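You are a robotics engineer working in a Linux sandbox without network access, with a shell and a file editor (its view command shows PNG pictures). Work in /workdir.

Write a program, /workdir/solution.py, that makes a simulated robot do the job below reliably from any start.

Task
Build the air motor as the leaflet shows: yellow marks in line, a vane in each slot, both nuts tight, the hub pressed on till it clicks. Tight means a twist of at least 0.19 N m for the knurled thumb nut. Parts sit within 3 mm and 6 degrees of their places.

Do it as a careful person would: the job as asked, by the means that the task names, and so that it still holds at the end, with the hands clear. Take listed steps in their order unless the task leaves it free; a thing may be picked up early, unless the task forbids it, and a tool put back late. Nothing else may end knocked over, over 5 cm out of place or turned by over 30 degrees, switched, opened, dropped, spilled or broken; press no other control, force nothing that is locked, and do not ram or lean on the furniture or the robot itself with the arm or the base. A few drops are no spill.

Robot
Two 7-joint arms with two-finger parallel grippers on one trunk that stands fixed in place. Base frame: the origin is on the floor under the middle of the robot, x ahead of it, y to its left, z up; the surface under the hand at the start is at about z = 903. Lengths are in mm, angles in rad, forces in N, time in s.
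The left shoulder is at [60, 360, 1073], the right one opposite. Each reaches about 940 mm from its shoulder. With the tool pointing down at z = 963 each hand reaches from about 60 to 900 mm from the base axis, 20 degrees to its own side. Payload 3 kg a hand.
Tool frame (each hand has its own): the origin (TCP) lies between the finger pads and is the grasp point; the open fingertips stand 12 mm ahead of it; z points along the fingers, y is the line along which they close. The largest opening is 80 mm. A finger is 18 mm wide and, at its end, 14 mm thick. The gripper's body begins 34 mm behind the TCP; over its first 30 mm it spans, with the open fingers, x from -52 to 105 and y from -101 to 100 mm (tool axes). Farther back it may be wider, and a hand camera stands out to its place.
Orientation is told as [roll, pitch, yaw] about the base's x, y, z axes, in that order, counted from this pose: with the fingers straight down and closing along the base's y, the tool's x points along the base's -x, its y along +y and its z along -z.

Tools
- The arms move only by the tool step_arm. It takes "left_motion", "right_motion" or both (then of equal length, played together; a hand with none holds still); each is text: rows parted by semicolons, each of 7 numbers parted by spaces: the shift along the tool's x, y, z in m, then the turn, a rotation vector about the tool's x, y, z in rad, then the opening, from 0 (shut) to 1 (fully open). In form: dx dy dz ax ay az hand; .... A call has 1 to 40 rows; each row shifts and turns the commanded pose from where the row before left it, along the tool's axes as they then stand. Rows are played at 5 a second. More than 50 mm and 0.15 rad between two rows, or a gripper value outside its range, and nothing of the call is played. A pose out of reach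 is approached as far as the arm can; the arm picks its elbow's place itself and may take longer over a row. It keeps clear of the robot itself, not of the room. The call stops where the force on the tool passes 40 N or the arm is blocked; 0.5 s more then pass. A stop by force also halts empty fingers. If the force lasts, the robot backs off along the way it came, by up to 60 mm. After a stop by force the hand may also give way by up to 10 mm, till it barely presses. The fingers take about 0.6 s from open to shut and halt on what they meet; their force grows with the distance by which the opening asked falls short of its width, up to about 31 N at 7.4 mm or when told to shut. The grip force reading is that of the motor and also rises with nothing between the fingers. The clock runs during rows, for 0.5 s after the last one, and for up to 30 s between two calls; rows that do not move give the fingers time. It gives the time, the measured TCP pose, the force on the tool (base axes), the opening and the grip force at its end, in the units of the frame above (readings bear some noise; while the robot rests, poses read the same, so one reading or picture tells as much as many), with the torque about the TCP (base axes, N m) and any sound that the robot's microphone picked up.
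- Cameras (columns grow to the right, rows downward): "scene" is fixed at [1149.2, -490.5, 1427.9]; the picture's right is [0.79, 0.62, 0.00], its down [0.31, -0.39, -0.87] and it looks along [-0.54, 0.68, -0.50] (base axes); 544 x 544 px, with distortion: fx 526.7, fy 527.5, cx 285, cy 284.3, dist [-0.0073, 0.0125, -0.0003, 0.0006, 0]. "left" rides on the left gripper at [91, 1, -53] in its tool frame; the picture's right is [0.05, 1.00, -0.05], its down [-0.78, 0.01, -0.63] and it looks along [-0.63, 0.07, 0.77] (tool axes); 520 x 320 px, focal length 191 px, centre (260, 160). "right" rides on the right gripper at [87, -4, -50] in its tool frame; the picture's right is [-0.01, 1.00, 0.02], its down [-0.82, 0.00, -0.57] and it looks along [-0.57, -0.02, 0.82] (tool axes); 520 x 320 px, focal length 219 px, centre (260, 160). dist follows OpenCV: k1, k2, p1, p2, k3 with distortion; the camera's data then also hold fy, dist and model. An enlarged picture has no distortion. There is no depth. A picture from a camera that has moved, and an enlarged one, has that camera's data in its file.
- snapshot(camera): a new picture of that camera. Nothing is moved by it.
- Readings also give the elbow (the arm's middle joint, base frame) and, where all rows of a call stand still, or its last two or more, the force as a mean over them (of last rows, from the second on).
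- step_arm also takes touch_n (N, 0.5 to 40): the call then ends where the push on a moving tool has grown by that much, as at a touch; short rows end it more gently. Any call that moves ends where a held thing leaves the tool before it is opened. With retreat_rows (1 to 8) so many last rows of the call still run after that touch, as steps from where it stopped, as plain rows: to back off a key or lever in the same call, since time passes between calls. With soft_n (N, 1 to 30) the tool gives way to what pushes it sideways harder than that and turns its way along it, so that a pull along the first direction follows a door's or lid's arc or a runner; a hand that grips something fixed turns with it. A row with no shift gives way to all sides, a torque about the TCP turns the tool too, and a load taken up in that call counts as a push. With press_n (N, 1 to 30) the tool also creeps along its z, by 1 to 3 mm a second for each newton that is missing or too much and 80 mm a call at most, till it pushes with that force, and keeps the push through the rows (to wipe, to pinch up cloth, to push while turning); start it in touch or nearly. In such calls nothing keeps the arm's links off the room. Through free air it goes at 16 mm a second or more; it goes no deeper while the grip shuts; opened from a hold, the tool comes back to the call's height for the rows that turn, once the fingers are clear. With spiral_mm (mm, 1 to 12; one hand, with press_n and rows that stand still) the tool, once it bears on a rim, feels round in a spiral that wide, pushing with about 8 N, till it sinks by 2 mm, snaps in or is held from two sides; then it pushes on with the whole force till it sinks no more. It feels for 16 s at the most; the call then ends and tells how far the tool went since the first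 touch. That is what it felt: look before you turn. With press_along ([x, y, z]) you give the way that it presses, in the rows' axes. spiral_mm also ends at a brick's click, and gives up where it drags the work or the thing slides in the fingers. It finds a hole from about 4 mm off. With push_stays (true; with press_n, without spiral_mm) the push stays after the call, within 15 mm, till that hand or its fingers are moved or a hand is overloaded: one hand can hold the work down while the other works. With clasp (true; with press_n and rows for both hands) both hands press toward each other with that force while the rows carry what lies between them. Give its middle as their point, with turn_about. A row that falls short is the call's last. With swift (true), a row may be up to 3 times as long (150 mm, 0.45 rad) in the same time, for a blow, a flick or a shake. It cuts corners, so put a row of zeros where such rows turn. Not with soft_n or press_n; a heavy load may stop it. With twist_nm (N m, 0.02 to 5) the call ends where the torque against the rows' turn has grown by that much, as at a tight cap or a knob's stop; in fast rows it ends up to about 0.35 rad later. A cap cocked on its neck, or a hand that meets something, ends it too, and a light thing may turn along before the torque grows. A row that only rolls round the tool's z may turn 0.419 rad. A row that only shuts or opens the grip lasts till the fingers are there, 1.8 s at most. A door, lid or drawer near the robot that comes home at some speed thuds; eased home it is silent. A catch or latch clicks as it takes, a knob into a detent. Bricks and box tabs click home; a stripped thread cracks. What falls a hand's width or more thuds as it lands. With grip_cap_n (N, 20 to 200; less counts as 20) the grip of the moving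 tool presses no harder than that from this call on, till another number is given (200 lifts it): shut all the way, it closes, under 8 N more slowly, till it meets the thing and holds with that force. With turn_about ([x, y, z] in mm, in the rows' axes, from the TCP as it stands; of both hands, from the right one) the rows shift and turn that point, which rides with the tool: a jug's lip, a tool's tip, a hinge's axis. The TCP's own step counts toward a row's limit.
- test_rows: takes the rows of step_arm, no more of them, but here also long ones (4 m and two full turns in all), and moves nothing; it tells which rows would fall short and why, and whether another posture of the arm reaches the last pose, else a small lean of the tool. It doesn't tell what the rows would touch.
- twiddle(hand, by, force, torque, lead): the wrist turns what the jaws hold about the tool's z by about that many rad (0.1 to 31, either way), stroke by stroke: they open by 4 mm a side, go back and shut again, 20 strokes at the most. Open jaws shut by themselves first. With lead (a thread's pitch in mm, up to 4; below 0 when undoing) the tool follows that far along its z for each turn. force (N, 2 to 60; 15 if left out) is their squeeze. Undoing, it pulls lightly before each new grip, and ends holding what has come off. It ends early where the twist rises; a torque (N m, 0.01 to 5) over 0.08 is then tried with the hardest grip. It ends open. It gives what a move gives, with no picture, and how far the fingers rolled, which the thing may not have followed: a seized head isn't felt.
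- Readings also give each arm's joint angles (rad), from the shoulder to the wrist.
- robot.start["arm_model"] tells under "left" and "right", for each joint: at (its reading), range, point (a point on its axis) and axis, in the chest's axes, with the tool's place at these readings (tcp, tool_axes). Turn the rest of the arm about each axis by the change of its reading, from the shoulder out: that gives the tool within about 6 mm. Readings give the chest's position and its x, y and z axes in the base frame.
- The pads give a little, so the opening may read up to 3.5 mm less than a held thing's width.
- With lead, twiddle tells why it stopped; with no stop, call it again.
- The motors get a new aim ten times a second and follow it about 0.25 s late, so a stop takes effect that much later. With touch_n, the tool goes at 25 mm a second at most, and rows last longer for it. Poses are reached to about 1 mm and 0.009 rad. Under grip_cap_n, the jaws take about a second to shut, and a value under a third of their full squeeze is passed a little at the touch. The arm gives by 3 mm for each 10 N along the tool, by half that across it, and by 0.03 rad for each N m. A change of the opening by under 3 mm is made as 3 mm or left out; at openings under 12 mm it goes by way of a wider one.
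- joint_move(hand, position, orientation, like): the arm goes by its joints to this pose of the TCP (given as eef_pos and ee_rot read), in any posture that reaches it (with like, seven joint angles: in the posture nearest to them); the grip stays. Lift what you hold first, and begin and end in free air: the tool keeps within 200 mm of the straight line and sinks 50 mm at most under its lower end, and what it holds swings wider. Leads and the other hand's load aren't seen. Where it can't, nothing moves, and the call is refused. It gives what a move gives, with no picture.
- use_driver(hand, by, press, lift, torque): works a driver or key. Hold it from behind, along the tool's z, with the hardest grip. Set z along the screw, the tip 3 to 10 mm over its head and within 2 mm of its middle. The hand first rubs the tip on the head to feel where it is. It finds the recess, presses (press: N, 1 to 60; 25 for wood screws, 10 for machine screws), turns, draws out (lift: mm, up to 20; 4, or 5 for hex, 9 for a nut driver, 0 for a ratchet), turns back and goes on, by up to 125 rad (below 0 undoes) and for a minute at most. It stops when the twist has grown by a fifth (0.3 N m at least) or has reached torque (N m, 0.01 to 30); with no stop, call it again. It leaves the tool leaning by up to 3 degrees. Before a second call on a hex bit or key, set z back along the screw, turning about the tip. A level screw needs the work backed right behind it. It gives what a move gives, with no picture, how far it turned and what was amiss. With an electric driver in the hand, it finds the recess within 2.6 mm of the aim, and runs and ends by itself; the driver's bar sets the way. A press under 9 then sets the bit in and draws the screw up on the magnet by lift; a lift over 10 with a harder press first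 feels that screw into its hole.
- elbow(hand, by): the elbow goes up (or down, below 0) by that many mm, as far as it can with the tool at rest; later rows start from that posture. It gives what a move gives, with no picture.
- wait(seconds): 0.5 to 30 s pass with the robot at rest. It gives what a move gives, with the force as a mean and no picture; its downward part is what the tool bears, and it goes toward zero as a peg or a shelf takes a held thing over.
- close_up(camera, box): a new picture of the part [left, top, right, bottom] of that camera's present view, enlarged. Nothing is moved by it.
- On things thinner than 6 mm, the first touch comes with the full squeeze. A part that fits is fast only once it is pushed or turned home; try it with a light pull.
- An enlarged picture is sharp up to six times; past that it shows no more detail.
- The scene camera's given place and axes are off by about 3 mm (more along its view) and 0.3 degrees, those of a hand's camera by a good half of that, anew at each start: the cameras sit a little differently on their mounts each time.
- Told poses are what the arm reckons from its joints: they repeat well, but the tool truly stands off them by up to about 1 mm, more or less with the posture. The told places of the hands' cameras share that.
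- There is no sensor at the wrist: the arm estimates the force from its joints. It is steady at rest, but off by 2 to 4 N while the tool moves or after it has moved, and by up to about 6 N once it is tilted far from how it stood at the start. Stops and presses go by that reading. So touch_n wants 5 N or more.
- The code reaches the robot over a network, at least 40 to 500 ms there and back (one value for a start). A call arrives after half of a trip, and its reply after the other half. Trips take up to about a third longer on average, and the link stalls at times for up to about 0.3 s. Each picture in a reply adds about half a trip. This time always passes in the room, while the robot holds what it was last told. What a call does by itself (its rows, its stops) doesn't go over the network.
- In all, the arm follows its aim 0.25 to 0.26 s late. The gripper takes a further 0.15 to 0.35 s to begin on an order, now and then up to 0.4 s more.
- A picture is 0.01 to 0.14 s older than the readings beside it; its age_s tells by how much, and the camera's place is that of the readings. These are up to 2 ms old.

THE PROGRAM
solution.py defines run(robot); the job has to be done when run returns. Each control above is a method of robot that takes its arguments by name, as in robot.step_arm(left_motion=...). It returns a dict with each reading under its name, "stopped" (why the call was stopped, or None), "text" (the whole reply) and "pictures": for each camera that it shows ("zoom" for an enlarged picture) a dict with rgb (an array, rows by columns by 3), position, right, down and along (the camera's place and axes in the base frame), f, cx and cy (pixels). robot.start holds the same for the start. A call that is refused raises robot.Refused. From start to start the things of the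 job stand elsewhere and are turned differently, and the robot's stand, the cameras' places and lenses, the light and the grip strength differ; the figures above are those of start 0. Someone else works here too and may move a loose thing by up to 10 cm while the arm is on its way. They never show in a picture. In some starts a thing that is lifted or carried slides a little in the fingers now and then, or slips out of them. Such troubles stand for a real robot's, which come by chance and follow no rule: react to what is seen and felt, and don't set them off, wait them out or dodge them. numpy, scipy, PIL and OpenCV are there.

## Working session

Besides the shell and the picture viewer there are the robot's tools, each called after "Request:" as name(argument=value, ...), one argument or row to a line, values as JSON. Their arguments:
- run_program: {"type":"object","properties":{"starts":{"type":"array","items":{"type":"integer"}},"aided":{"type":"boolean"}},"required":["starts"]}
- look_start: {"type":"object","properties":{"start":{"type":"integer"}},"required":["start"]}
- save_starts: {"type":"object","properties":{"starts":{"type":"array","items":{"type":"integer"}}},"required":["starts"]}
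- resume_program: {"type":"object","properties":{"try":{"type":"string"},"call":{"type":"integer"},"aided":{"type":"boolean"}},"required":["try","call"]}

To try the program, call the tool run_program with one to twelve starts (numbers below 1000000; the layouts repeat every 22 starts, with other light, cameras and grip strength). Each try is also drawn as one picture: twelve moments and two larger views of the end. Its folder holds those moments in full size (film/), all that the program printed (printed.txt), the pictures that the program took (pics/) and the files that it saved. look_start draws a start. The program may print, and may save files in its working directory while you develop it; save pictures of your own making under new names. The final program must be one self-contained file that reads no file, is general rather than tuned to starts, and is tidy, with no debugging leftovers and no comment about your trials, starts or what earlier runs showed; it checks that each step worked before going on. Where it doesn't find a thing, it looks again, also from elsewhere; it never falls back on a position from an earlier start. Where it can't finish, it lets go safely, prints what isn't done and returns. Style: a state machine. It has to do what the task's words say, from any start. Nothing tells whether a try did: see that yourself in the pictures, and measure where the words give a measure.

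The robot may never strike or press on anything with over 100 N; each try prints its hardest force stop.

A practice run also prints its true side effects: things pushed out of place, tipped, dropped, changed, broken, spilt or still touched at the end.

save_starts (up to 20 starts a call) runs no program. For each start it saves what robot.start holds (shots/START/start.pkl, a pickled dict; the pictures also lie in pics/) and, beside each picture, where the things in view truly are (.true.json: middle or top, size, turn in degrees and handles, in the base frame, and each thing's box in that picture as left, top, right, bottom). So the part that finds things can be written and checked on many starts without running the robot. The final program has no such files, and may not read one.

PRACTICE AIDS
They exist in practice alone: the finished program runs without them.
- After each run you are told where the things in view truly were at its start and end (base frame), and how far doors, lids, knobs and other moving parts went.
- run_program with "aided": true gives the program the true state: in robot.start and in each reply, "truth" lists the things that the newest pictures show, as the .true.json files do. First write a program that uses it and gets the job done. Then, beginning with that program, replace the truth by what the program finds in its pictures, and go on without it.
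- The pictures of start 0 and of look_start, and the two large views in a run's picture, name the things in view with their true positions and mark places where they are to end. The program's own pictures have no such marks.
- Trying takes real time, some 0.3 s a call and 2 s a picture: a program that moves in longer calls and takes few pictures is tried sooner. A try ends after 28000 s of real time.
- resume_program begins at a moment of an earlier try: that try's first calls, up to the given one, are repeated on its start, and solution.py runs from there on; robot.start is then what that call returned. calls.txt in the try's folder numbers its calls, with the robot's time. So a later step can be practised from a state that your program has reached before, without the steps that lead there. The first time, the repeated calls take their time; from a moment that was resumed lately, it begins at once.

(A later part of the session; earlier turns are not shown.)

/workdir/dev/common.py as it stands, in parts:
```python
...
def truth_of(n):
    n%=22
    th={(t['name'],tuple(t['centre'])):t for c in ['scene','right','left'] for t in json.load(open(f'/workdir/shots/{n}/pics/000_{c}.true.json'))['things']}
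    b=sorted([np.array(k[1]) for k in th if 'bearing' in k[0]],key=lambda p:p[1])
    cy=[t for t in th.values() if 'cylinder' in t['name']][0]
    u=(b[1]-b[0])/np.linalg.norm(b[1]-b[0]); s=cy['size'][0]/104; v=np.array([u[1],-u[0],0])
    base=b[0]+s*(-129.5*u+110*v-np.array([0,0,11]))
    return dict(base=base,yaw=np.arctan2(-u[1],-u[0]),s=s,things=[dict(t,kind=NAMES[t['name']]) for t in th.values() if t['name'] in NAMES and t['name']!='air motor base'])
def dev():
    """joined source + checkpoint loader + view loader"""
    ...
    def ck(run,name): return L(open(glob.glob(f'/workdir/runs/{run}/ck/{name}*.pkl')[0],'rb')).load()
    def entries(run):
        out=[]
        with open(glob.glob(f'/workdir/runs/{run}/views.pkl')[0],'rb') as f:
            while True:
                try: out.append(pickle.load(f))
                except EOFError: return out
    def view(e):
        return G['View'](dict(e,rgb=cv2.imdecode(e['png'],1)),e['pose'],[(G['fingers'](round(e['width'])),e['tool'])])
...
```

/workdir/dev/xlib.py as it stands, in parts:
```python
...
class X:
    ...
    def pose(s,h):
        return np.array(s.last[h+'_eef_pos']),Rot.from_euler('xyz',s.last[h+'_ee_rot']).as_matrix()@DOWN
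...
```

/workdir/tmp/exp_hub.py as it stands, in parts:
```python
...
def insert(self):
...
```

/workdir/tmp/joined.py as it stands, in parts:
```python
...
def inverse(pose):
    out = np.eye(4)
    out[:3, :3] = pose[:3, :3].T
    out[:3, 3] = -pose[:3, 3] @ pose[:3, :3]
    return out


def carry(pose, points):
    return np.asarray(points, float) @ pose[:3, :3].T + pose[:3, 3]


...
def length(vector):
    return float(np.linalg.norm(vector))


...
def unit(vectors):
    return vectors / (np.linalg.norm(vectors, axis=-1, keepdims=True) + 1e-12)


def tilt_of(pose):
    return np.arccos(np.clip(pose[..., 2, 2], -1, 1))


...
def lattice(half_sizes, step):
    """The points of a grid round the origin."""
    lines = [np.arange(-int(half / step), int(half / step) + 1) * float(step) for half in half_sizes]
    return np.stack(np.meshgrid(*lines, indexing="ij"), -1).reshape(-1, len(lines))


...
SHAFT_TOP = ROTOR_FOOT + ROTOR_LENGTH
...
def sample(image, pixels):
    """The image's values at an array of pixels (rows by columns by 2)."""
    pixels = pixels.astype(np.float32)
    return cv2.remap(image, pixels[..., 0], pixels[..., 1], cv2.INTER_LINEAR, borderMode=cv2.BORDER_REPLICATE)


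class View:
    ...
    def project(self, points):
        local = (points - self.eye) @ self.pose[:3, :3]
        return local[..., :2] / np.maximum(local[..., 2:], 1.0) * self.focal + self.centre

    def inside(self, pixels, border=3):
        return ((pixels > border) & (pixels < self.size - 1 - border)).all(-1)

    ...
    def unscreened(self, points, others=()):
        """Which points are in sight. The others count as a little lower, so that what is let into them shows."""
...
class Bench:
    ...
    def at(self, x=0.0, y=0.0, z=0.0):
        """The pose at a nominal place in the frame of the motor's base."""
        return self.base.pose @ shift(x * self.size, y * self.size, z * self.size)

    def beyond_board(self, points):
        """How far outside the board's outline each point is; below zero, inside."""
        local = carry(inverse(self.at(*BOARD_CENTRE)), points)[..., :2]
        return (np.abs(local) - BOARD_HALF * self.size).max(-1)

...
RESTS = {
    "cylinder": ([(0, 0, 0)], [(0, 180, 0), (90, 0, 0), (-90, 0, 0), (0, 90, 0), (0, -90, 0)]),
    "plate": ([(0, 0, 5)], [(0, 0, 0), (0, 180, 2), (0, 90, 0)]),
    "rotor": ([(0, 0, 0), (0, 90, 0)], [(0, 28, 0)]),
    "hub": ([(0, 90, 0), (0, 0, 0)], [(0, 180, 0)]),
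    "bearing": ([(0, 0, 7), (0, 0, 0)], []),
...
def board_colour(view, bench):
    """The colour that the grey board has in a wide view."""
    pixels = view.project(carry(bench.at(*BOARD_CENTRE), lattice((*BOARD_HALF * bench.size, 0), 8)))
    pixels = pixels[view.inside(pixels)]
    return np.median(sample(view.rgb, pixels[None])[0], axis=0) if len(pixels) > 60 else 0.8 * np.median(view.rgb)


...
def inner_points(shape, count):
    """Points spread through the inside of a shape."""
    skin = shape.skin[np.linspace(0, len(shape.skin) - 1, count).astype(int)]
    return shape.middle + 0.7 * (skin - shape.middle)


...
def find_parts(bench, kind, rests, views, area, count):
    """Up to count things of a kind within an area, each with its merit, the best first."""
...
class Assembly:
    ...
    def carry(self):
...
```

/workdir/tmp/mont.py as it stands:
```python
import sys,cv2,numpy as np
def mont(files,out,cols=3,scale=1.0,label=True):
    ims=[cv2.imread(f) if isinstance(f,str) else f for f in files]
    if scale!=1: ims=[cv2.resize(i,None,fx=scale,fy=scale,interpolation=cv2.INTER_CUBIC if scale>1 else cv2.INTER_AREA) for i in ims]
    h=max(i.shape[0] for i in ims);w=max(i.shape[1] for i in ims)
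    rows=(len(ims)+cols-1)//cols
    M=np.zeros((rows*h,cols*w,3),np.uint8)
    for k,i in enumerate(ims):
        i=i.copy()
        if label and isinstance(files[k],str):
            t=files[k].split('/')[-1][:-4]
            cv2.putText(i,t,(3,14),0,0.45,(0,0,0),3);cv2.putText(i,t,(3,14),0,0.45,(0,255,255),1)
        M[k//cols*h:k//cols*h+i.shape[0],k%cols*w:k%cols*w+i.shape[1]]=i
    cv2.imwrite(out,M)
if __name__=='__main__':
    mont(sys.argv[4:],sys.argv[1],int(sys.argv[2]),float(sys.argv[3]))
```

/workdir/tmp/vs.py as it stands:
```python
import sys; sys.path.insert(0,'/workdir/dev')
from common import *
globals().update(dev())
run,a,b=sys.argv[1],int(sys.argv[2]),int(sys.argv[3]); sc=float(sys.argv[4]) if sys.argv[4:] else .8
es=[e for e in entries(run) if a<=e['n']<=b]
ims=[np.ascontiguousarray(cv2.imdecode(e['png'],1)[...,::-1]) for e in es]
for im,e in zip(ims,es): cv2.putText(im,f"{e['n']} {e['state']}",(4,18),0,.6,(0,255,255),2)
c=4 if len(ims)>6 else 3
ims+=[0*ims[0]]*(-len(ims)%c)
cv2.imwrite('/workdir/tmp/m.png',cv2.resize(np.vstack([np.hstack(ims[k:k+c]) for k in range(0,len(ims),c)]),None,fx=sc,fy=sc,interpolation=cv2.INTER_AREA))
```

```bash
cd /workdir && cut -c1-260 runs/018_start1/log.txt | grep -v "^left_\|^right_\|^chest" && python3 tmp/vs.py 018_start1 257 300 0.75
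```

```text
== inspect (hub) call 257 cpu 1
  #258 613s step r 13r  p[ 782.2 -186.4 1004.3] F[ 2.  0. -1.] T[ 0.1  -0.07  0.19] w80.1 q[0.05 1.23 0.51] 
  #260 616s step r 8r  p[ 746.   -74.2 1004.1] F[ 1.8  0.2 -0.1] T[-0.05 -0.16  0.11] w80.1 q[0.07 1.23 0.68] 
  fit001 refine ['hub'] sup 0.57 d[-0.13 -0.45  0.32] r[-4.77 -1.33 -1.35] at[ 744.68 -121.61  914.78] tilt 92.6
  fit002 refine ['hub'] sup 0.82 d[-0.15 -0.07  0.26] r[-1.28  2.75 -0.46] at[ 744.53 -121.67  915.04] tilt 89.6
== plan (hub) call 261 cpu 1
  plan 0.1s None
  plan 0.8s right cost 6.42 grip 0.40 at[ 8.21  0.   16.49] z[-0.97  0.   -0.26] pick 2.55 z[ 0.23  0.09 -0.97] x[-0.74 -0.63 -0.24]
  plan 0.9s right cost 7.05 grip 0.40 at[ 8.21  0.   16.49] z[-0.97  0.   -0.26] pick 2.55 z[ 0.23  0.09 -0.97] x[-0.74 -0.63 -0.24]
  plan 0.9s right cost 6.19 grip 0.40 at[ 8.21  0.   16.49] z[-0.97  0.   -0.26] pick 2.55 z[ 0.23  0.09 -0.97] x[-0.74 -0.63 -0.24]
== grasp (hub) call 261 cpu 4
  #262 622s step r 12r  p[ 742.2 -122.7  958.9] F[1.1 0.1 0.4] T[0.04 0.09 0.13] w33.6 q[ 0.22  1.69 -0.27] 
  fit003 grasp ['hub'] sup 0.85 d[ 0.22 -0.14  0.03] r[0.09 0.01 0.13] at[ 744.75 -121.81  915.08] tilt 89.7
  #264 626s step r 15r {'touch_n': 8.0} p[ 742.9 -122.7  923.8] F[1.2 0.1 0. ] T[0.21 0.06 0.07] w33.6 q[ 0.21  1.7  -0.26] 
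  #265 628s step r 3r  p[ 742.7 -122.3  923.7] F[1.2 0.7 0.6] T[0.17 0.16 0.07] w19.8 q[ 0.21  1.71 -0.26] 
  #266 630s step r 7r  p[ 742.5 -122.4  958.7] F[ 2.   0.4 -2. ] T[0.14 0.03 0.1 ] w19.8 q[ 0.22  1.7  -0.27] 
  fit004 measure_held ['hub'] sup 0.61 d[ 0.94 -0.55 -0.38] r[ 2.31  1.71 -1.73] at[ 746.34 -121.65  949.69] tilt 88.0
  fit005 measure_held ['hub'] sup 0.43 d[-0.35  0.1   0.3 ] r[ 0.13 -0.18 -1.02] at[ 745.03 -121.5   950.27] tilt 89.1
  fit006 measure_held ['hub'] sup 0.59 d[-0.74 -0.52  0.19] r[ 2.21  1.26 -1.69] at[ 745.64 -122.14  950.12] tilt 88.4
== carry (hub) call 267 cpu 4
  #268 637s step r 31r  p[ 632.2 -466.2  946.3] F[-0.1 -0.7 -0.7] T[0.06 0.1  0.34] w19.8 q[0.04 1.69 0.36] 
  fit007 measure_held ['hub'] sup 0.64 d[ 0.24  0.19 -0.25] r[-0.53 -0.75 -0.76] at[ 630.96 -458.7   941.41] tilt 21.2
  fit008 measure_held ['hub'] sup 0.64 d[ 0.24  0.19 -0.25] r[-0.53 -0.75 -0.76] at[ 630.96 -458.7   941.41] tilt 21.2
== set_down (hub) call 269 cpu 5
  #270 639s step r 7r {'touch_n': 8.0} p[ 631.4 -466.3  930.3] F[ 0.1 -0.9 -1.8] T[-0.08  0.19  0.13] w19.8 q[0.04 1.67 0.35] 
  #271 640s step r 2r  p[ 631.4 -466.3  930.4] F[ 0.2 -1.  -1.7] T[-0.08  0.2   0.12] w27.9 q[0.04 1.67 0.35] 
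  #272 642s step r 8r  p[ 631.5 -466.1  975.6] F[ 0.2 -0.1 -1. ] T[-0.19  0.39  0.18] w27.9 q[0.04 1.67 0.41] 
== inspect (hub) call 272 cpu 5
  #273 647s step r 17r  p[ 654.3 -534.2 1008.8] F[ 0.8  1.2 -1. ] T[0.  0.1 0.2] w80.1 q[-0.06  1.87  0.21] 
  #275 650s step r 8r  p[ 637.5 -415.3 1009.1] F[ 1.6  1.2 -0.1] T[-0.19  0.13 -0.03] w80.1 q[0.03 2.03 0.17] 
  fit009 refine ['hub'] sup 0.84 d[-0.46 -0.24  0.95] r[-0.17  0.49 -1.22] at[ 636.2  -461.33  919.06] tilt 0.4
  fit010 refine ['hub'] sup 0.83 d[-0.   -0.    0.01] r[ 0. -0. -0.] at[ 636.2  -461.33  919.07] tilt 0.4
== plan (hub) call 276 cpu 5
  plan 0.1s right cost 0.05 grip 0.00 at[-0.    0.   18.29] z[ 0.  0. -1.] pick 0.01 z[-0.   -0.01 -1.  ] x[-0.93  0.36  0.  ]
== grasp (hub) call 276 cpu 6
  #277 653s step r 6r  p[ 636.5 -462.   958.1] F[ 1.2 -0.6  0.7] T[0.3  0.16 0.13] w34.5 q[-0.01  2.06  0.2 ] 
  fit011 grasp ['hub'] sup 0.88 d[ 0.06  0.19 -0.01] r[ 0.06 -0.2   0.17] at[ 636.26 -461.13  919.06] tilt 0.3
  #279 656s step r 14r {'touch_n': 8.0} p[ 636.5 -461.2  923.5] F[ 1.   0.4 -0.4] T[-0.09 -0.1   0.01] w34.5 q[-0.01  2.08  0.2 ] 
  #280 658s step r 3r  p[ 636.6 -461.3  923.5] F[ 0.9 -0.1 -0.2] T[-0.03 -0.03  0.05] w20.1 q[-0.01  2.08  0.19] 
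  #281 660s step r 7r  p[ 636.3 -461.5  957.8] F[ 1.9  1.2 -2. ] T[-0.15  0.11 -0.01] w20.1 q[-0.01  2.06  0.19] 
  fit012 measure_held ['hub'] sup 0.78 d[-0.32  0.1   0.3 ] r[-0.39 -0.19  0.03] at[ 636.68 -461.36  953.26] tilt 0.2
  fit013 measure_held ['hub'] sup 0.78 d[-0.32  0.1   0.3 ] r[-0.39 -0.19  0.03] at[ 636.68 -461.36  953.26] tilt 0.2
  fit014 measure_held ['hub'] sup 0.78 d[-0.72  0.05 -0.  ] r[-0.42 -0.03 -0.12] at[ 636.7  -461.37  953.24] tilt 0.2
== carry (hub) call 282 cpu 6
  #283 664s step r 13r  p[ 709.  -236.2 1030.9] F[ 2.5  0.2 -1. ] T[0.13 0.22 0.08] w20.1 q[ 0.22  1.66 -0.43] 
  fit015 measure_held ['hub'] sup 0.77 d[-0.26 -0.02  0.17] r[ 0.41 -0.37 -0.22] at[ 709.24 -235.92 1026.09] tilt 0.6
  fit016 measure_held ['hub'] sup 0.77 d[-0.26 -0.02  0.17] r[ 0.41 -0.37 -0.22] at[ 709.24 -235.92 1026.09] tilt 0.6
== insert (hub) call 284 cpu 6
  fit017 sight_motor ['plate'] sup 0.95 d[-0.57  0.61  0.08] r[-0.   -0.    0.06] at[ 708.89 -235.39  979.67] tilt 0.0
  #286 665s step r 3r  p[ 708.3 -235.7 1028.1] F[ 2.2  0.  -1.1] T[0.17 0.22 0.19] w20.1 q[ 0.22  1.66 -0.43] 
  #287 668s step r 10r {'touch_n': 8.0} p[ 709.  -235.6 1009.8] F[ 2.7 -0.3 -0.5] T[-0.02 -0.03  0.21] w20.1 q[ 0.22  1.68 -0.43] stopped in row 10 (right hand): touch
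  #288 670s step r 4r {'touch_n': 8.0} p[ 708.9 -235.7 1009.8] F[ 3.7 -0.1 -0.3] T[0.09 0.2  0.28] w20.1 q[ 0.22  1.68 -0.43] stopped in row 4 (right hand): touch
LEFT hub 5.156235867685382
  #290 674s step r 20r {'touch_n': 32} p[ 709.2 -235.5 1007.3] F[-0.9 -2.4 27. ] T[0.25 0.17 0.38] w20.4 q[ 0.21  1.69 -0.43] heard: snap
PRESSED 2.656235867685382 time_s: 674.2
right joints allow a turn about the tool's z of: [2.618, -3.665]
heard: snap
  #292 676s step r 2r  p[ 709.2 -235.5 1007.4] F[ 2.2  0.1 -1.1] T[0.23 0.02 0.31] w28.5 q[ 0.21  1.69 -0.43] 
  #293 679s step r 8r  p[ 707.8 -235.  1035.3] F[ 2.4  1.1 -0.5] T[-0.18  0.    0.09] w28.5 q[ 0.22  1.65 -0.43] 
== check (hub) call 293 cpu 6
  fit018 check ['hub'] sup 0.75 d[ 0.67  0.34 -0.71] r[-0.04 -0.19 -0.1 ] at[ 709.03 -235.7  1004.24] tilt 0.2
CHECK hub 0.7452864892787305 [ 0.72 -0.67  4.29] 0.19638965825468907
== withdraw (done) call 294 cpu 7
  #295 684s step r 21r  p[ 400.9 -449.8 1290.1] F[ 2.   0.8 -0.1] T[-0.02  0.16  0.23] w28.5 q[-0.03  2.08 -0.25] 
```

View /workdir/tmp/m.png

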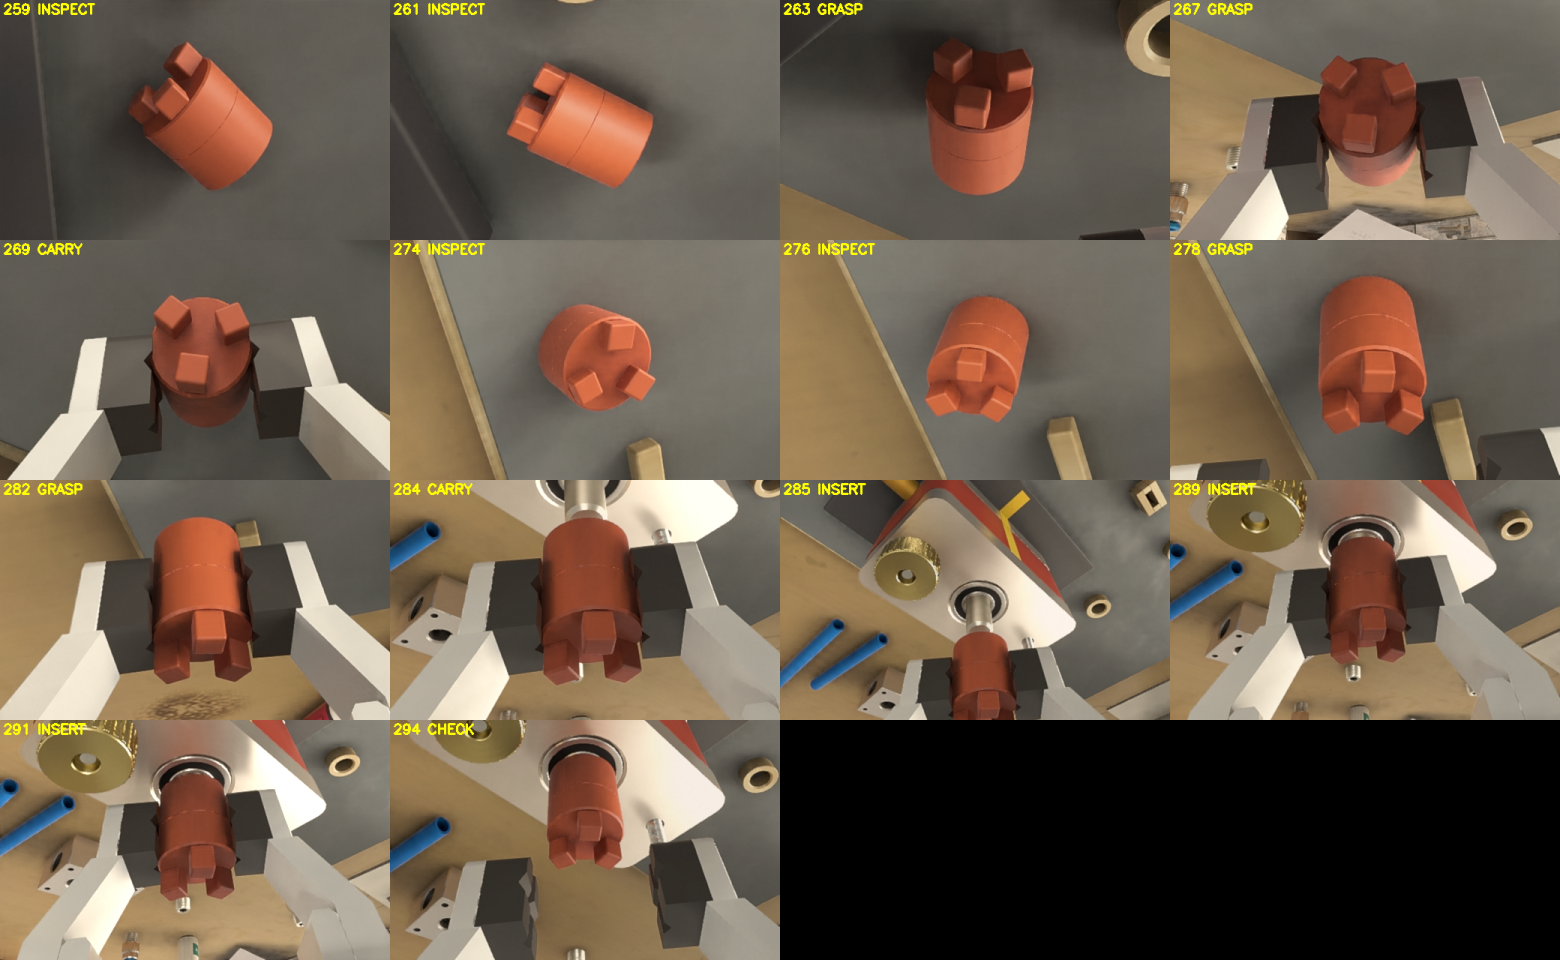

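```bash
cd /workdir
python3 tmp/vs.py 016_start7 15 48 0.75
```

```text
(no output)
```

View /workdir/tmp/m.png

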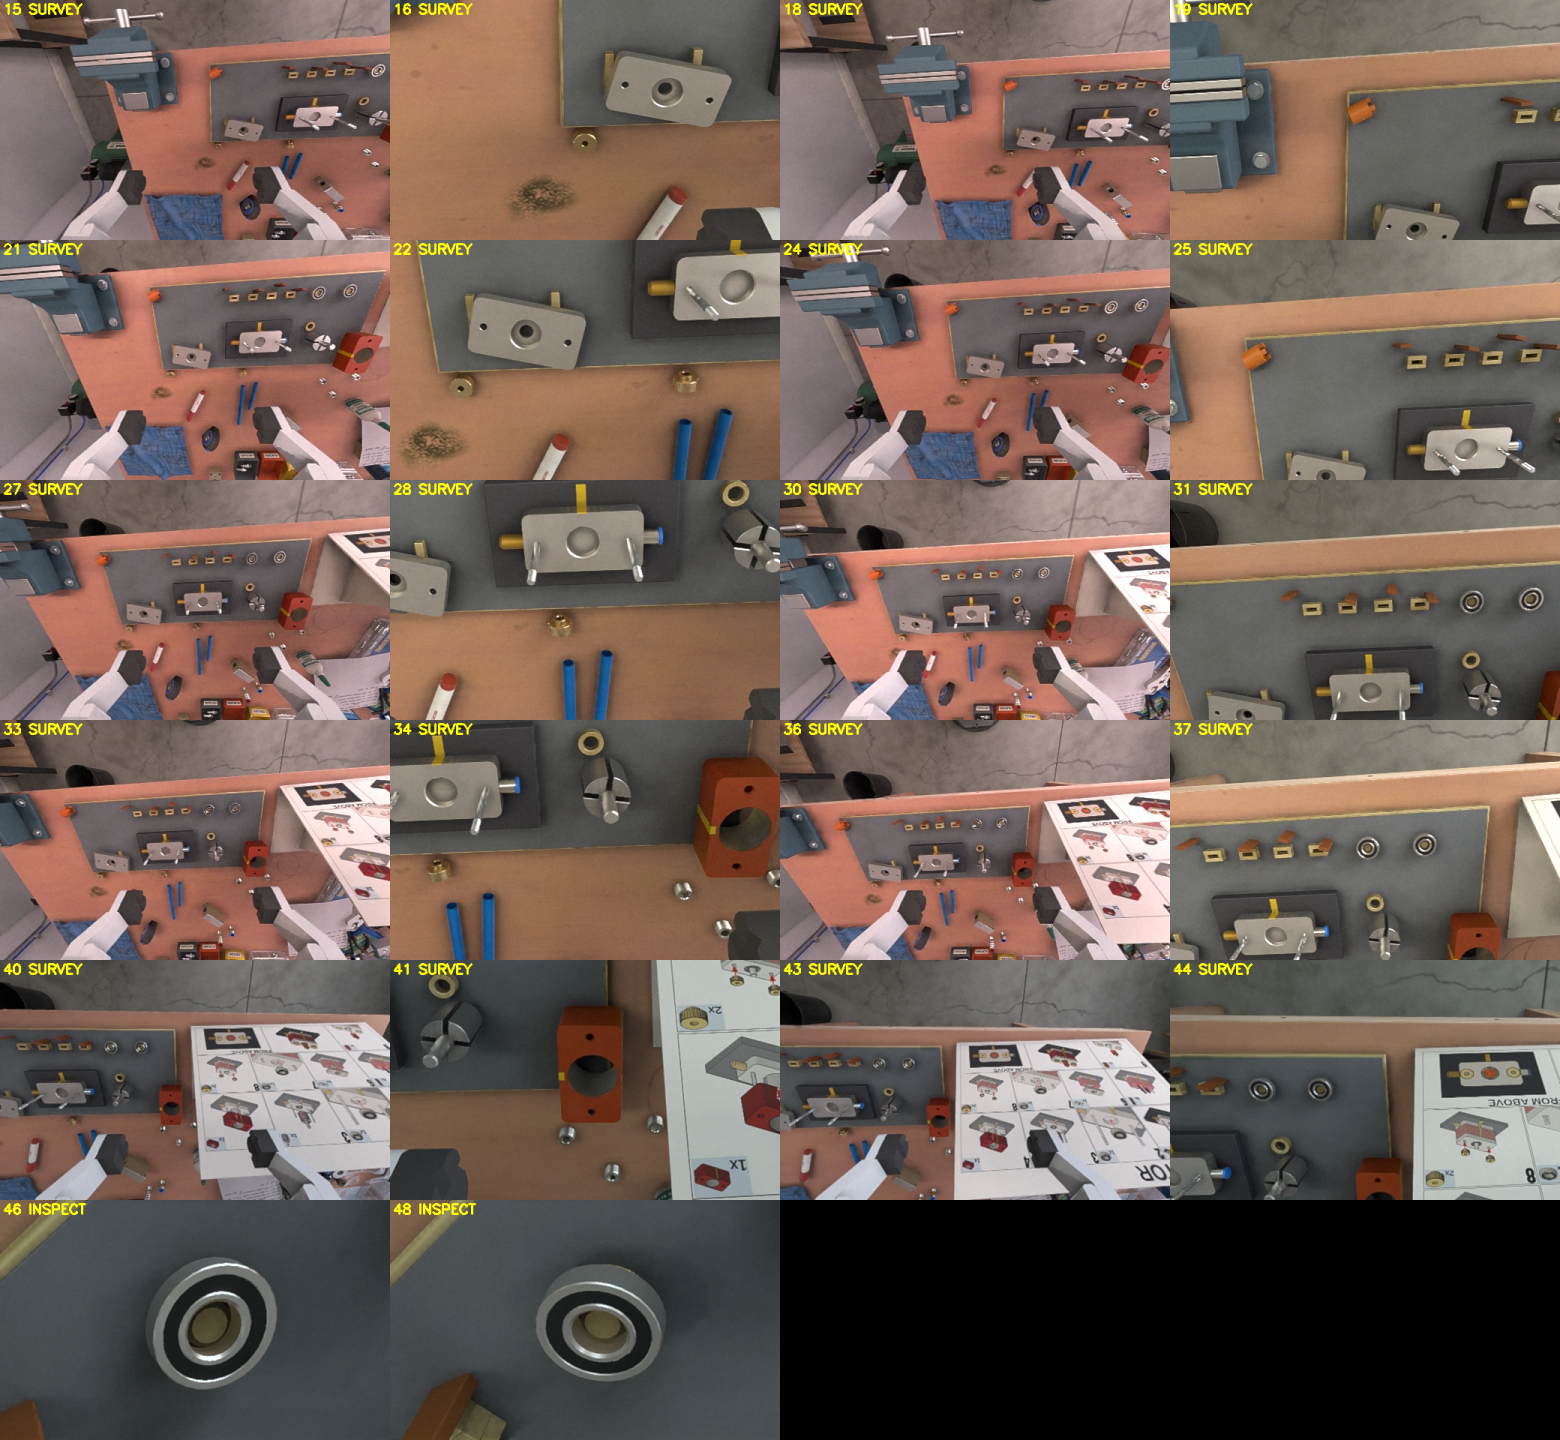

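```bash
cd /workdir && cat > tmp/st2.py <<'EOF'
import sys; sys.path.insert(0,'/workdir/dev')
from common import *
globals().update(dev())
def stereo(one, other):
    """Points on whatever has texture, from two wide views taken a short way apart."""
    baseline = other.eye - one.eye
    across = unit(np.cross(one.pose[:3, 2], baseline))
    axes = np.array([unit(baseline), across, np.cross(unit(baseline), across)])
    grid = lattice((300, 380), 1).reshape(601, 761, 2)[..., ::-1] / one.focal
    rays = np.dstack([grid, np.ones(grid.shape[:2])]) @ axes
    pixels = [view.project(view.eye + 1000 * rays) for view in (one, other)]
    images = [sample(np.sqrt(255 * view.rgb / np.median(view.rgb) * 100), where).clip(0, 255).astype(np.uint8) for view, where in zip((one, other), pixels)]
    matcher = cv2.StereoSGBM_create(0, 112, 7, 600, 4000, disp12MaxDiff=1, uniquenessRatio=15, speckleWindowSize=150, speckleRange=1)
    offsets = matcher.compute(*images) / 16
    slope = np.abs(cv2.Scharr(images[0], cv2.CV_32F, 1, 0, scale=1 / 32)).max(2)
    keep = (offsets > 5) & (slope > 2.0) & one.inside(pixels[0], 6)
    points = one.eye + rays[keep] * (one.focal * length(baseline) / offsets[keep])[:, None]
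    points = points[other.inside(other.project(points), 6)]
    global IM; IM=images,offsets,keep
    return points[one.unscreened(points) & other.unscreened(points)]
ims=[]
for run in sys.argv[1:]:
    es=[e for e in entries('016_start'+run) if e['state']=='SURVEY']
    bench=ck('016_start'+run,'4?_inspect').bench
    vs=[mkview(e) for e in es]
    t=time.time(); c=np.vstack([stereo(a,b) for a,b in zip(vs[::4],vs[2::4])]); print(time.time()-t,len(c))
    l=carry(inverse(bench.base.pose),c); h=c[:,2]-bench.table_top
    im=np.full((600,1100,3),255,'u1')
    cols=cv2.applyColorMap(np.uint8(np.clip(h*1.,0,255))[None],cv2.COLORMAP_JET)[0]; cols[h<22]=200; cols[h<-22]=240
    for k in np.argsort(h): cv2.circle(im,(int(550+l[k,0]),int(250+l[k,1])),1,cols[k].tolist(),-1)
    for th in bench.loose:
        p=carry(inverse(bench.base.pose),th.middle); cv2.circle(im,(int(550+p[0]),int(250+p[1])),5,(0,0,0),1)
    cv2.putText(im,run,(10,30),0,1,(0,0,0),2)
    ims.append(im)
mont(ims,'tmp/m.png',2,0.7)
EOF
python3 tmp/st2.py 7 5 13 16
```

```text
1.58955979347229 184136
1.6232287883758545 189822
1.5769200325012207 187811
1.606417179107666 172271
```

View /workdir/tmp/m.png

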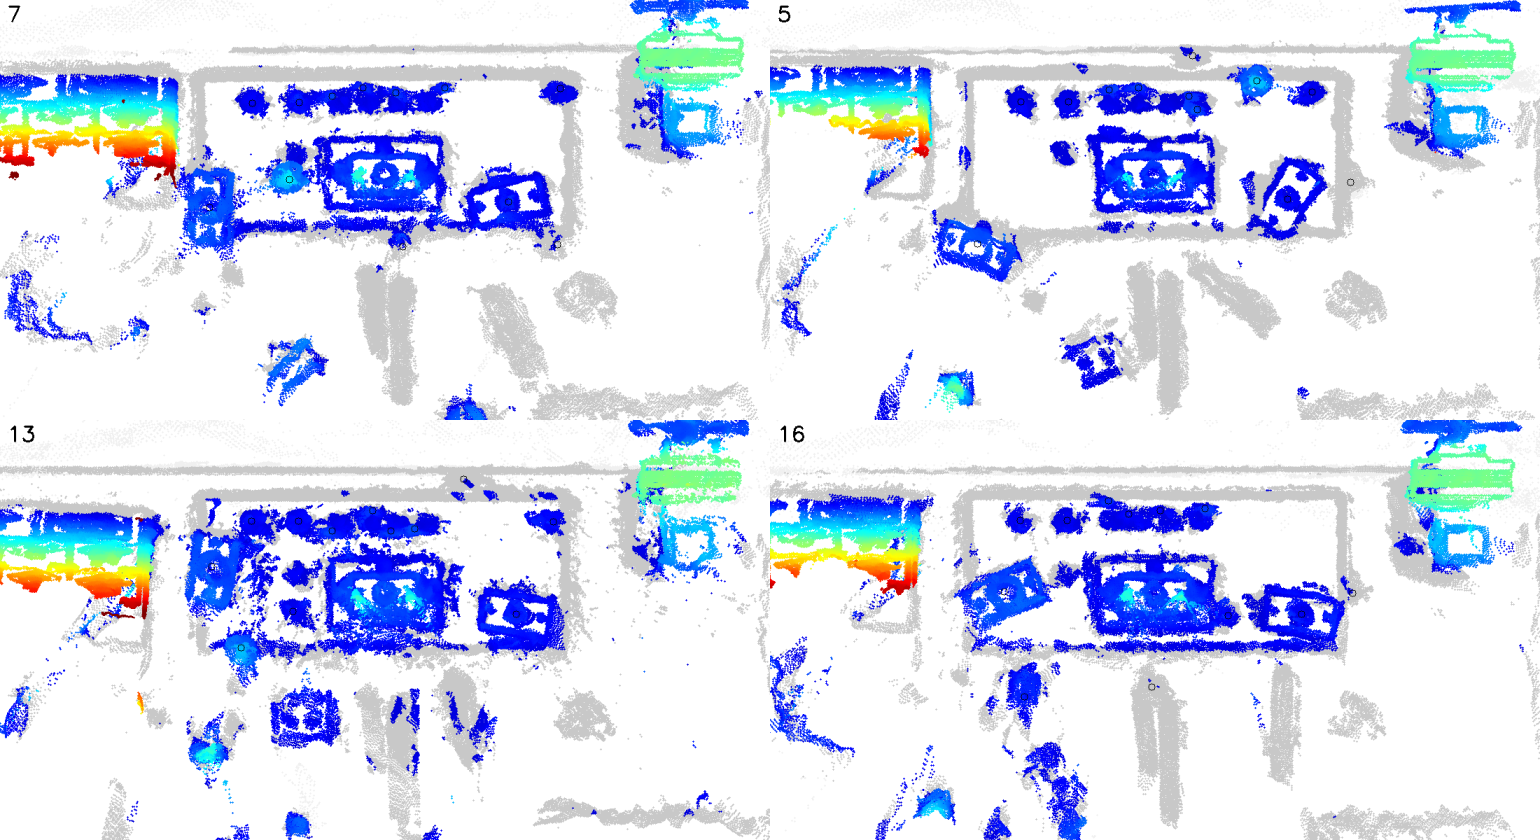

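```bash
cd /workdir && cat > dev/findtest.py <<'EOF'
from common import *
globals().update(dev()); cv2.setNumThreads(1)
for run in sys.argv[1:]:
    run=run if '_' in run else '016_start'+run
    n=int(run.split('start')[1]); T=truth_of(n)
    es=[e for e in entries(run) if e['state']=='SURVEY'][:20]
    b=ck(run,'*_survey').bench
    tiles=[mkview(e) for e in es[1::2]]
    grey=np.median([board_colour(v,b) for v in tiles[1::2]],axis=0)
    for v in tiles: v.grey=grey
    print('==',run,grey)
    for kind,count in dict(cylinder=1,plate=1,rotor=1,hub=1,bearing=2,vane=4,nut=2).items():
        t=time.time(); F=find_parts(b,kind,RESTS[kind][0],tiles,(b.at(0,-10),(350,220)),count+2); tr=[x for x in T['things'] if x['kind']==kind]
        print(kind[:3],f'{time.time()-t:.0f}s',[int(x['tilt']) for x in tr],' | '.join(f"{s:.2f} d{min([length(th.middle-x['centre']) for x in tr]+[999]):.0f} t{np.degrees(tilt_of(th.pose)):.0f}" for s,th in F),flush=True)
        b.loose+=[th for s,th in F[:count] if s>.3]
EOF
(python3 dev/findtest.py 0 1 3 5 7 10 > tmp/f1.txt 2>&1 &  python3 dev/findtest.py 13 15 16 18 21 > tmp/f2.txt 2>&1; wait); cat tmp/f1.txt tmp/f2.txt
```

```text
== 016_start0 [87.43 85.92 84.31]
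cyl 0s [0] 
pla 2s [7] 0.77 d1 t7 | 0.33 d405 t5 | 0.25 d345 t4
rot 8s [90] 0.47 d2 t90 | 0.25 d271 t85 | 0.16 d25 t10
hub 2s [90] 0.37 d2 t89 | 0.16 d105 t84 | 0.13 d89 t83
bea 2s [0, 0] 0.79 d1 t6 | 0.76 d1 t3 | 0.52 d74 t16 | 0.38 d11 t10
van 2s [0, 0, 0, 0] 0.61 d2 t2 | 0.60 d174 t89 | 0.56 d1 t2 | 0.53 d2 t0 | 0.53 d1 t8 | 0.28 d176 t86
nut 9s [0, 0] 0.63 d1 t4 | 0.53 d1 t4 | 0.53 d132 t178 | 0.44 d41 t98
== 016_start1 [90.93 86.6  78.13]
cyl 1s [0] 0.84 d2 t0
pla 2s [0] 0.85 d2 t0 | 0.20 d429 t6 | 0.19 d580 t3
rot 13s [0] 0.63 d2 t0 | 0.38 d171 t6 | 0.33 d232 t92
hub 1s [90] 0.26 d2 t91 | 0.07 d12 t7
bea 2s [0, 0] 0.82 d2 t3 | 0.82 d2 t3 | 0.44 d75 t14 | 0.25 d191 t12
van 2s [0, 0, 0, 0] 0.86 d307 t89 | 0.76 d2 t0 | 0.71 d3 t3 | 0.66 d315 t89 | 0.60 d2 t1 | 0.60 d301 t7
nut 8s [0, 0] 0.68 d1 t1 | 0.68 d2 t5 | 0.51 d396 t45 | 0.46 d402 t46
== 016_start3 [73.69 75.76 76.63]
cyl 1s [0] 0.75 d2 t0
pla 2s [0] 0.79 d1 t0 | 0.43 d525 t3 | 0.41 d532 t2
rot 10s [0] 0.40 d2 t1 | 0.40 d270 t94 | 0.38 d122 t97
hub 1s [90] 0.68 d355 t90 | 0.33 d2 t90 | 0.12 d338 t4
bea 2s [0, 0] 0.87 d1 t2 | 0.87 d1 t2 | 0.53 d75 t15 | 0.31 d128 t8
van 2s [0, 0, 0, 0] 0.58 d1 t1 | 0.55 d1 t0 | 0.51 d2 t1 | 0.50 d262 t1 | 0.47 d222 t2 | 0.43 d1 t0
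nut 8s [0, 0] 0.77 d1 t5 | 0.60 d1 t5 | 0.51 d164 t176 | 0.36 d252 t44
== 016_start5 [79.08 77.03 71.63]
cyl 1s [19] 0.86 d4 t19
pla 2s [6] 0.83 d0 t7 | 0.22 d379 t8 | 0.20 d561 t15
rot 10s [0] 0.65 d1 t0 | 0.42 d496 t86 | 0.42 d481 t8
hub 2s [90] 0.46 d1 t90 | 0.07 d22 t6 | 0.07 d17 t7
bea 2s [0, 0] 0.87 d2 t2 | 0.86 d2 t2 | 0.56 d75 t13 | 0.31 d283 t8
van 2s [0, 0, 0, 0] 0.74 d1 t1 | 0.71 d1 t0 | 0.58 d1 t1 | 0.55 d1 t1 | 0.54 d302 t89 | 0.35 d289 t89
nut 8s [0, 48] 0.76 d1 t3 | 0.52 d364 t176 | 0.38 d2 t48 | 0.35 d246 t95
== 016_start7 [97.89 96.86 91.74]
cyl 0s [0] 
pla 2s [0] 0.85 d2 t0 | 0.42 d520 t5 | 0.38 d528 t3
rot 9s [0] 0.52 d3 t0 | 0.49 d283 t91 | 0.35 d259 t88
hub 1s [90] 0.49 d3 t87 | 0.10 d11 t1 | 0.05 d12 t2
bea 2s [0, 0] 0.79 d2 t9 | 0.75 d2 t3 | 0.41 d76 t13 | 0.22 d305 t4
van 3s [0, 0, 0, 0] 0.61 d3 t1 | 0.56 d3 t1 | 0.56 d4 t2 | 0.48 d215 t89 | 0.45 d212 t89 | 0.43 d210 t88
nut 7s [0, 90] 0.45 d204 t6 | 0.41 d4 t5 | 0.40 d83 t51 | 0.35 d62 t52
== 016_start10 [99.61 97.07 89.21]
cyl 1s [0] 0.86 d1 t0
pla 2s [0] 0.77 d2 t1 | 0.09 d543 t18 | 0.03 d490 t11
rot 12s [0] 0.55 d1 t0 | 0.46 d98 t92 | 0.34 d117 t94
hub 1s [90] 0.30 d7 t89 | 0.14 d10 t2 | 0.01 d23 t90
bea 2s [0, 0] 0.87 d1 t5 | 0.83 d3 t7 | 0.51 d75 t18 | 0.34 d12 t8
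van 2s [0, 0, 0, 0] 0.73 d271 t89 | 0.66 d3 t1 | 0.54 d2 t3 | 0.46 d5 t1 | 0.44 d253 t2 | 0.42 d3 t4
nut 9s [0, 0] 0.70 d2 t4 | 0.68 d3 t5 | 0.59 d492 t92 | 0.59 d375 t50
== 016_start13 [71.13 71.6  74.64]
cyl 1s [0] 0.84 d2 t1 | 0.05 d53 t8
pla 2s [0] 0.84 d2 t1 | 0.27 d582 t1 | 0.24 d367 t6
rot 9s [0] 0.66 d2 t1 | 0.32 d220 t83 | 0.28 d138 t90
hub 2s [90] 0.46 d2 t89 | 0.13 d15 t83 | 0.07 d294 t98
bea 2s [0, 0] 0.80 d1 t4 | 0.79 d2 t5 | 0.45 d76 t15 | 0.24 d316 t6
van 2s [0, 0, 0, 0] 0.61 d2 t1 | 0.60 d3 t1 | 0.58 d3 t1 | 0.49 d1 t2 | 0.30 d211 t15 | 0.21 d307 t11
nut 9s [0, 0] 0.70 d2 t3 | 0.67 d2 t4 | 0.52 d52 t168 | 0.44 d180 t63
== 016_start15 [94.33 93.63 83.39]
cyl 1s [0] 0.83 d1 t0
pla 2s [0] 0.86 d1 t0 | 0.36 d430 t13 | 0.20 d342 t11
rot 8s [0] 0.58 d1 t0 | 0.44 d214 t90 | 0.43 d183 t90
hub 1s [90] 0.31 d14 t88 | 0.26 d4 t99
bea 2s [0, 0] 0.74 d1 t1 | 0.72 d2 t1 | 0.54 d76 t12 | 0.23 d144 t14
van 1s [0, 0, 0, 0] 0.74 d2 t1 | 0.72 d1 t1 | 0.65 d1 t1 | 0.65 d1 t2 | 0.21 d203 t3 | 0.15 d18 t84
nut 8s [0, 0] 0.63 d468 t88 | 0.57 d1 t4 | 0.55 d1 t2 | 0.30 d241 t48
== 016_start16 [95.   91.68 94.26]
cyl 1s [0] 0.85 d2 t0
pla 3s [7] 0.82 d1 t7 | 0.35 d128 t5 | 0.27 d163 t8
rot 11s [90] 0.36 d321 t6 | 0.28 d2 t90 | 0.13 d465 t93
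hub 1s [90] 0.33 d6 t88 | 0.06 d8 t8
bea 2s [0, 0] 0.85 d1 t4 | 0.83 d1 t2 | 0.50 d77 t12 | 0.22 d501 t7
van 2s [0, 0, 0, 0] 0.74 d1 t0 | 0.61 d1 t1 | 0.60 d1 t1 | 0.51 d1 t0 | 0.36 d340 t1 | 0.34 d255 t85
nut 8s [0, 0] 0.70 d2 t4 | 0.55 d2 t5 | 0.48 d242 t177 | 0.41 d179 t48
== 016_start18 [67.51 68.33 60.47]
cyl 1s [0] 0.78 d2 t0
pla 2s [7] 0.86 d1 t7 | 0.33 d162 t4 | 0.31 d428 t9
rot 9s [0] 0.65 d2 t0 | 0.34 d48 t98 | 0.29 d144 t98
hub 2s [90] 0.48 d1 t91 | 0.04 d37 t8 | 0.02 d17 t82
bea 2s [0, 0] 0.82 d1 t3 | 0.81 d2 t4 | 0.45 d78 t13 | 0.22 d293 t8
van 3s [0, 0, 0, 0] 0.72 d1 t1 | 0.55 d1 t1 | 0.54 d313 t4 | 0.54 d1 t0 | 0.53 d1 t0 | 0.48 d203 t89
nut 7s [26, 0] 0.58 d1 t4 | 0.49 d117 t103 | 0.47 d211 t32 | 0.44 d326 t49
== 016_start21 [90.7  91.38 94.48]
cyl 1s [0] 0.90 d1 t0
pla 3s [7] 0.81 d3 t7 | 0.39 d515 t6 | 0.36 d479 t10
rot 12s [0] 0.43 d436 t98 | 0.31 d375 t95 | 0.31 d370 t92
hub 1s [90] 0.42 d7 t90 | 0.24 d12 t92 | 0.15 d17 t7
bea 2s [0, 0] 0.87 d1 t3 | 0.84 d1 t2 | 0.49 d76 t16 | 0.22 d287 t2
van 2s [0, 0, 0, 0] 0.83 d252 t89 | 0.75 d3 t1 | 0.59 d3 t1 | 0.51 d3 t0 | 0.50 d2 t1 | 0.44 d148 t6
nut 7s [0, 0] 0.66 d2 t1 | 0.56 d6 t1 | 0.51 d184 t48 | 0.48 d176 t52
```

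```bash
cd /workdir && cat > dev/colours.py <<'EOF'
from common import *
globals().update(dev())
COL=dict(cylinder=(0,0,255),plate=(200,200,0),rotor=(255,0,0),hub=(0,140,255),bearing=(255,0,255),vane=(0,60,110),nut=(0,200,0),table=(0,0,0))
ims=[];data={}
for n in (0,1,3,5,7,10,13,15,16,18,21):
    run=f'016_start{n}'
    es=[e for e in entries(run) if e['state']=='SURVEY'][:20]
    b=ck(run,'4?_inspect').bench
    tiles=[mkview(e) for e in es[1::2]]
    greys=[board_colour(v,b) for v in tiles[1::2]]
    if n<4: print(n,[e['hand'][0] for e in es[1::4]],np.round(greys).tolist())
    im=np.full((330,500,3),255,'u1')
    for k in range(-1,8):
        cv2.line(im,(100+50*k,0),(100+50*k,330),(220,220,220) if k else (150,150,150)); cv2.line(im,(0,280-50*k),(500,280-50*k),(220,220,220) if k else (150,150,150))
    tab=carry(b.at(0,-30,-12),lattice((330,170,0),12)); tab=tab[b.beyond_board(tab)>15]
    for i,v in enumerate(tiles):
        grey=greys[i//2]
        for kind,pts in [(t.kind,carry(t.pose,inner_points(t.shape,60))) for t in b.loose]+[('table',tab)]:
            px=v.project(pts); px=px[v.inside(px)&v.unscreened(pts)]
            if len(px)<30: continue
            c=np.log((sample(v.rgb,px[None])[0]+3)/(grey+3))
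            if kind=='table': c=np.median(c,axis=0)[None]
            f=np.c_[c[:,0]-c[:,1],c[:,1]-c[:,2],c.max(1)]
            data.setdefault(kind,{}).setdefault(n,[]).append(f)
            for a,bb,_ in f: cv2.circle(im,(int(100+250*a),int(280-250*bb)),4 if kind=='table' else 1,COL[kind],-1)
    cv2.putText(im,str(n),(10,30),0,1,(0,0,0),2); ims.append(im)
mont(ims,'tmp/m.png',4,.8)
for kind,d in data.items():
    a=np.vstack([np.vstack(x) for x in d.values()]); print(kind,*np.percentile(a,[3,15,50,85,97],axis=0).T)
EOF
python3 dev/colours.py
```

```text
0 ['r', 'r', 'l', 'l', 'l'] [[94.0, 94.0, 93.0], [87.0, 87.0, 87.0], [85.0, 81.0, 80.0], [79.0, 74.0, 73.0], [94.0, 86.0, 84.0]]
1 ['r', 'r', 'r', 'r', 'l'] [[97.0, 94.0, 83.0], [81.0, 78.0, 70.0], [91.0, 87.0, 78.0], [91.0, 87.0, 78.0], [89.0, 85.0, 80.0]]
3 ['l', 'l', 'l', 'r', 'r'] [[73.0, 74.0, 74.0], [74.0, 76.0, 77.0], [82.0, 84.0, 84.0], [74.0, 77.0, 76.0], [72.0, 75.0, 77.0]]
plate [0.02 0.04 0.06 0.08 0.09] [0.01 0.02 0.04 0.07 0.08] [-0.42  0.07  0.23  0.41  0.52]
table [0.06 0.13 0.21 0.28 0.35] [0.07 0.15 0.23 0.44 0.63] [0.1  0.19 0.42 0.54 0.68]
vane [0.19 0.37 0.47 0.54 0.59] [0.08 0.22 0.35 0.55 0.71] [-0.56 -0.32 -0.02  0.29  0.47]
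nut [0.03 0.09 0.13 0.19 0.31] [0.23 0.3  0.39 0.53 0.67] [-0.56 -0.07  0.23  0.51  0.8 ]
rotor [-0.04 -0.01  0.03  0.05  0.12] [-0.02  0.01  0.04  0.09  0.18] [-1.25 -0.45  0.09  0.38  0.59]
hub [0.52 0.58 0.67 0.81 0.93] [0.2  0.34 0.58 0.83 1.51] [-0.24  0.14  0.54  0.76  0.86]
bearing [-0.05 -0.01  0.03  0.1   0.17] [-0.03  0.    0.04  0.18  0.3 ] [-0.8  -0.58 -0.08  0.32  0.63]
cylinder [-0.04  0.03  0.79  0.99  1.17] [-0.33 -0.12  0.13  0.44  0.75] [-1.43 -0.64  0.17  0.45  0.68]
```

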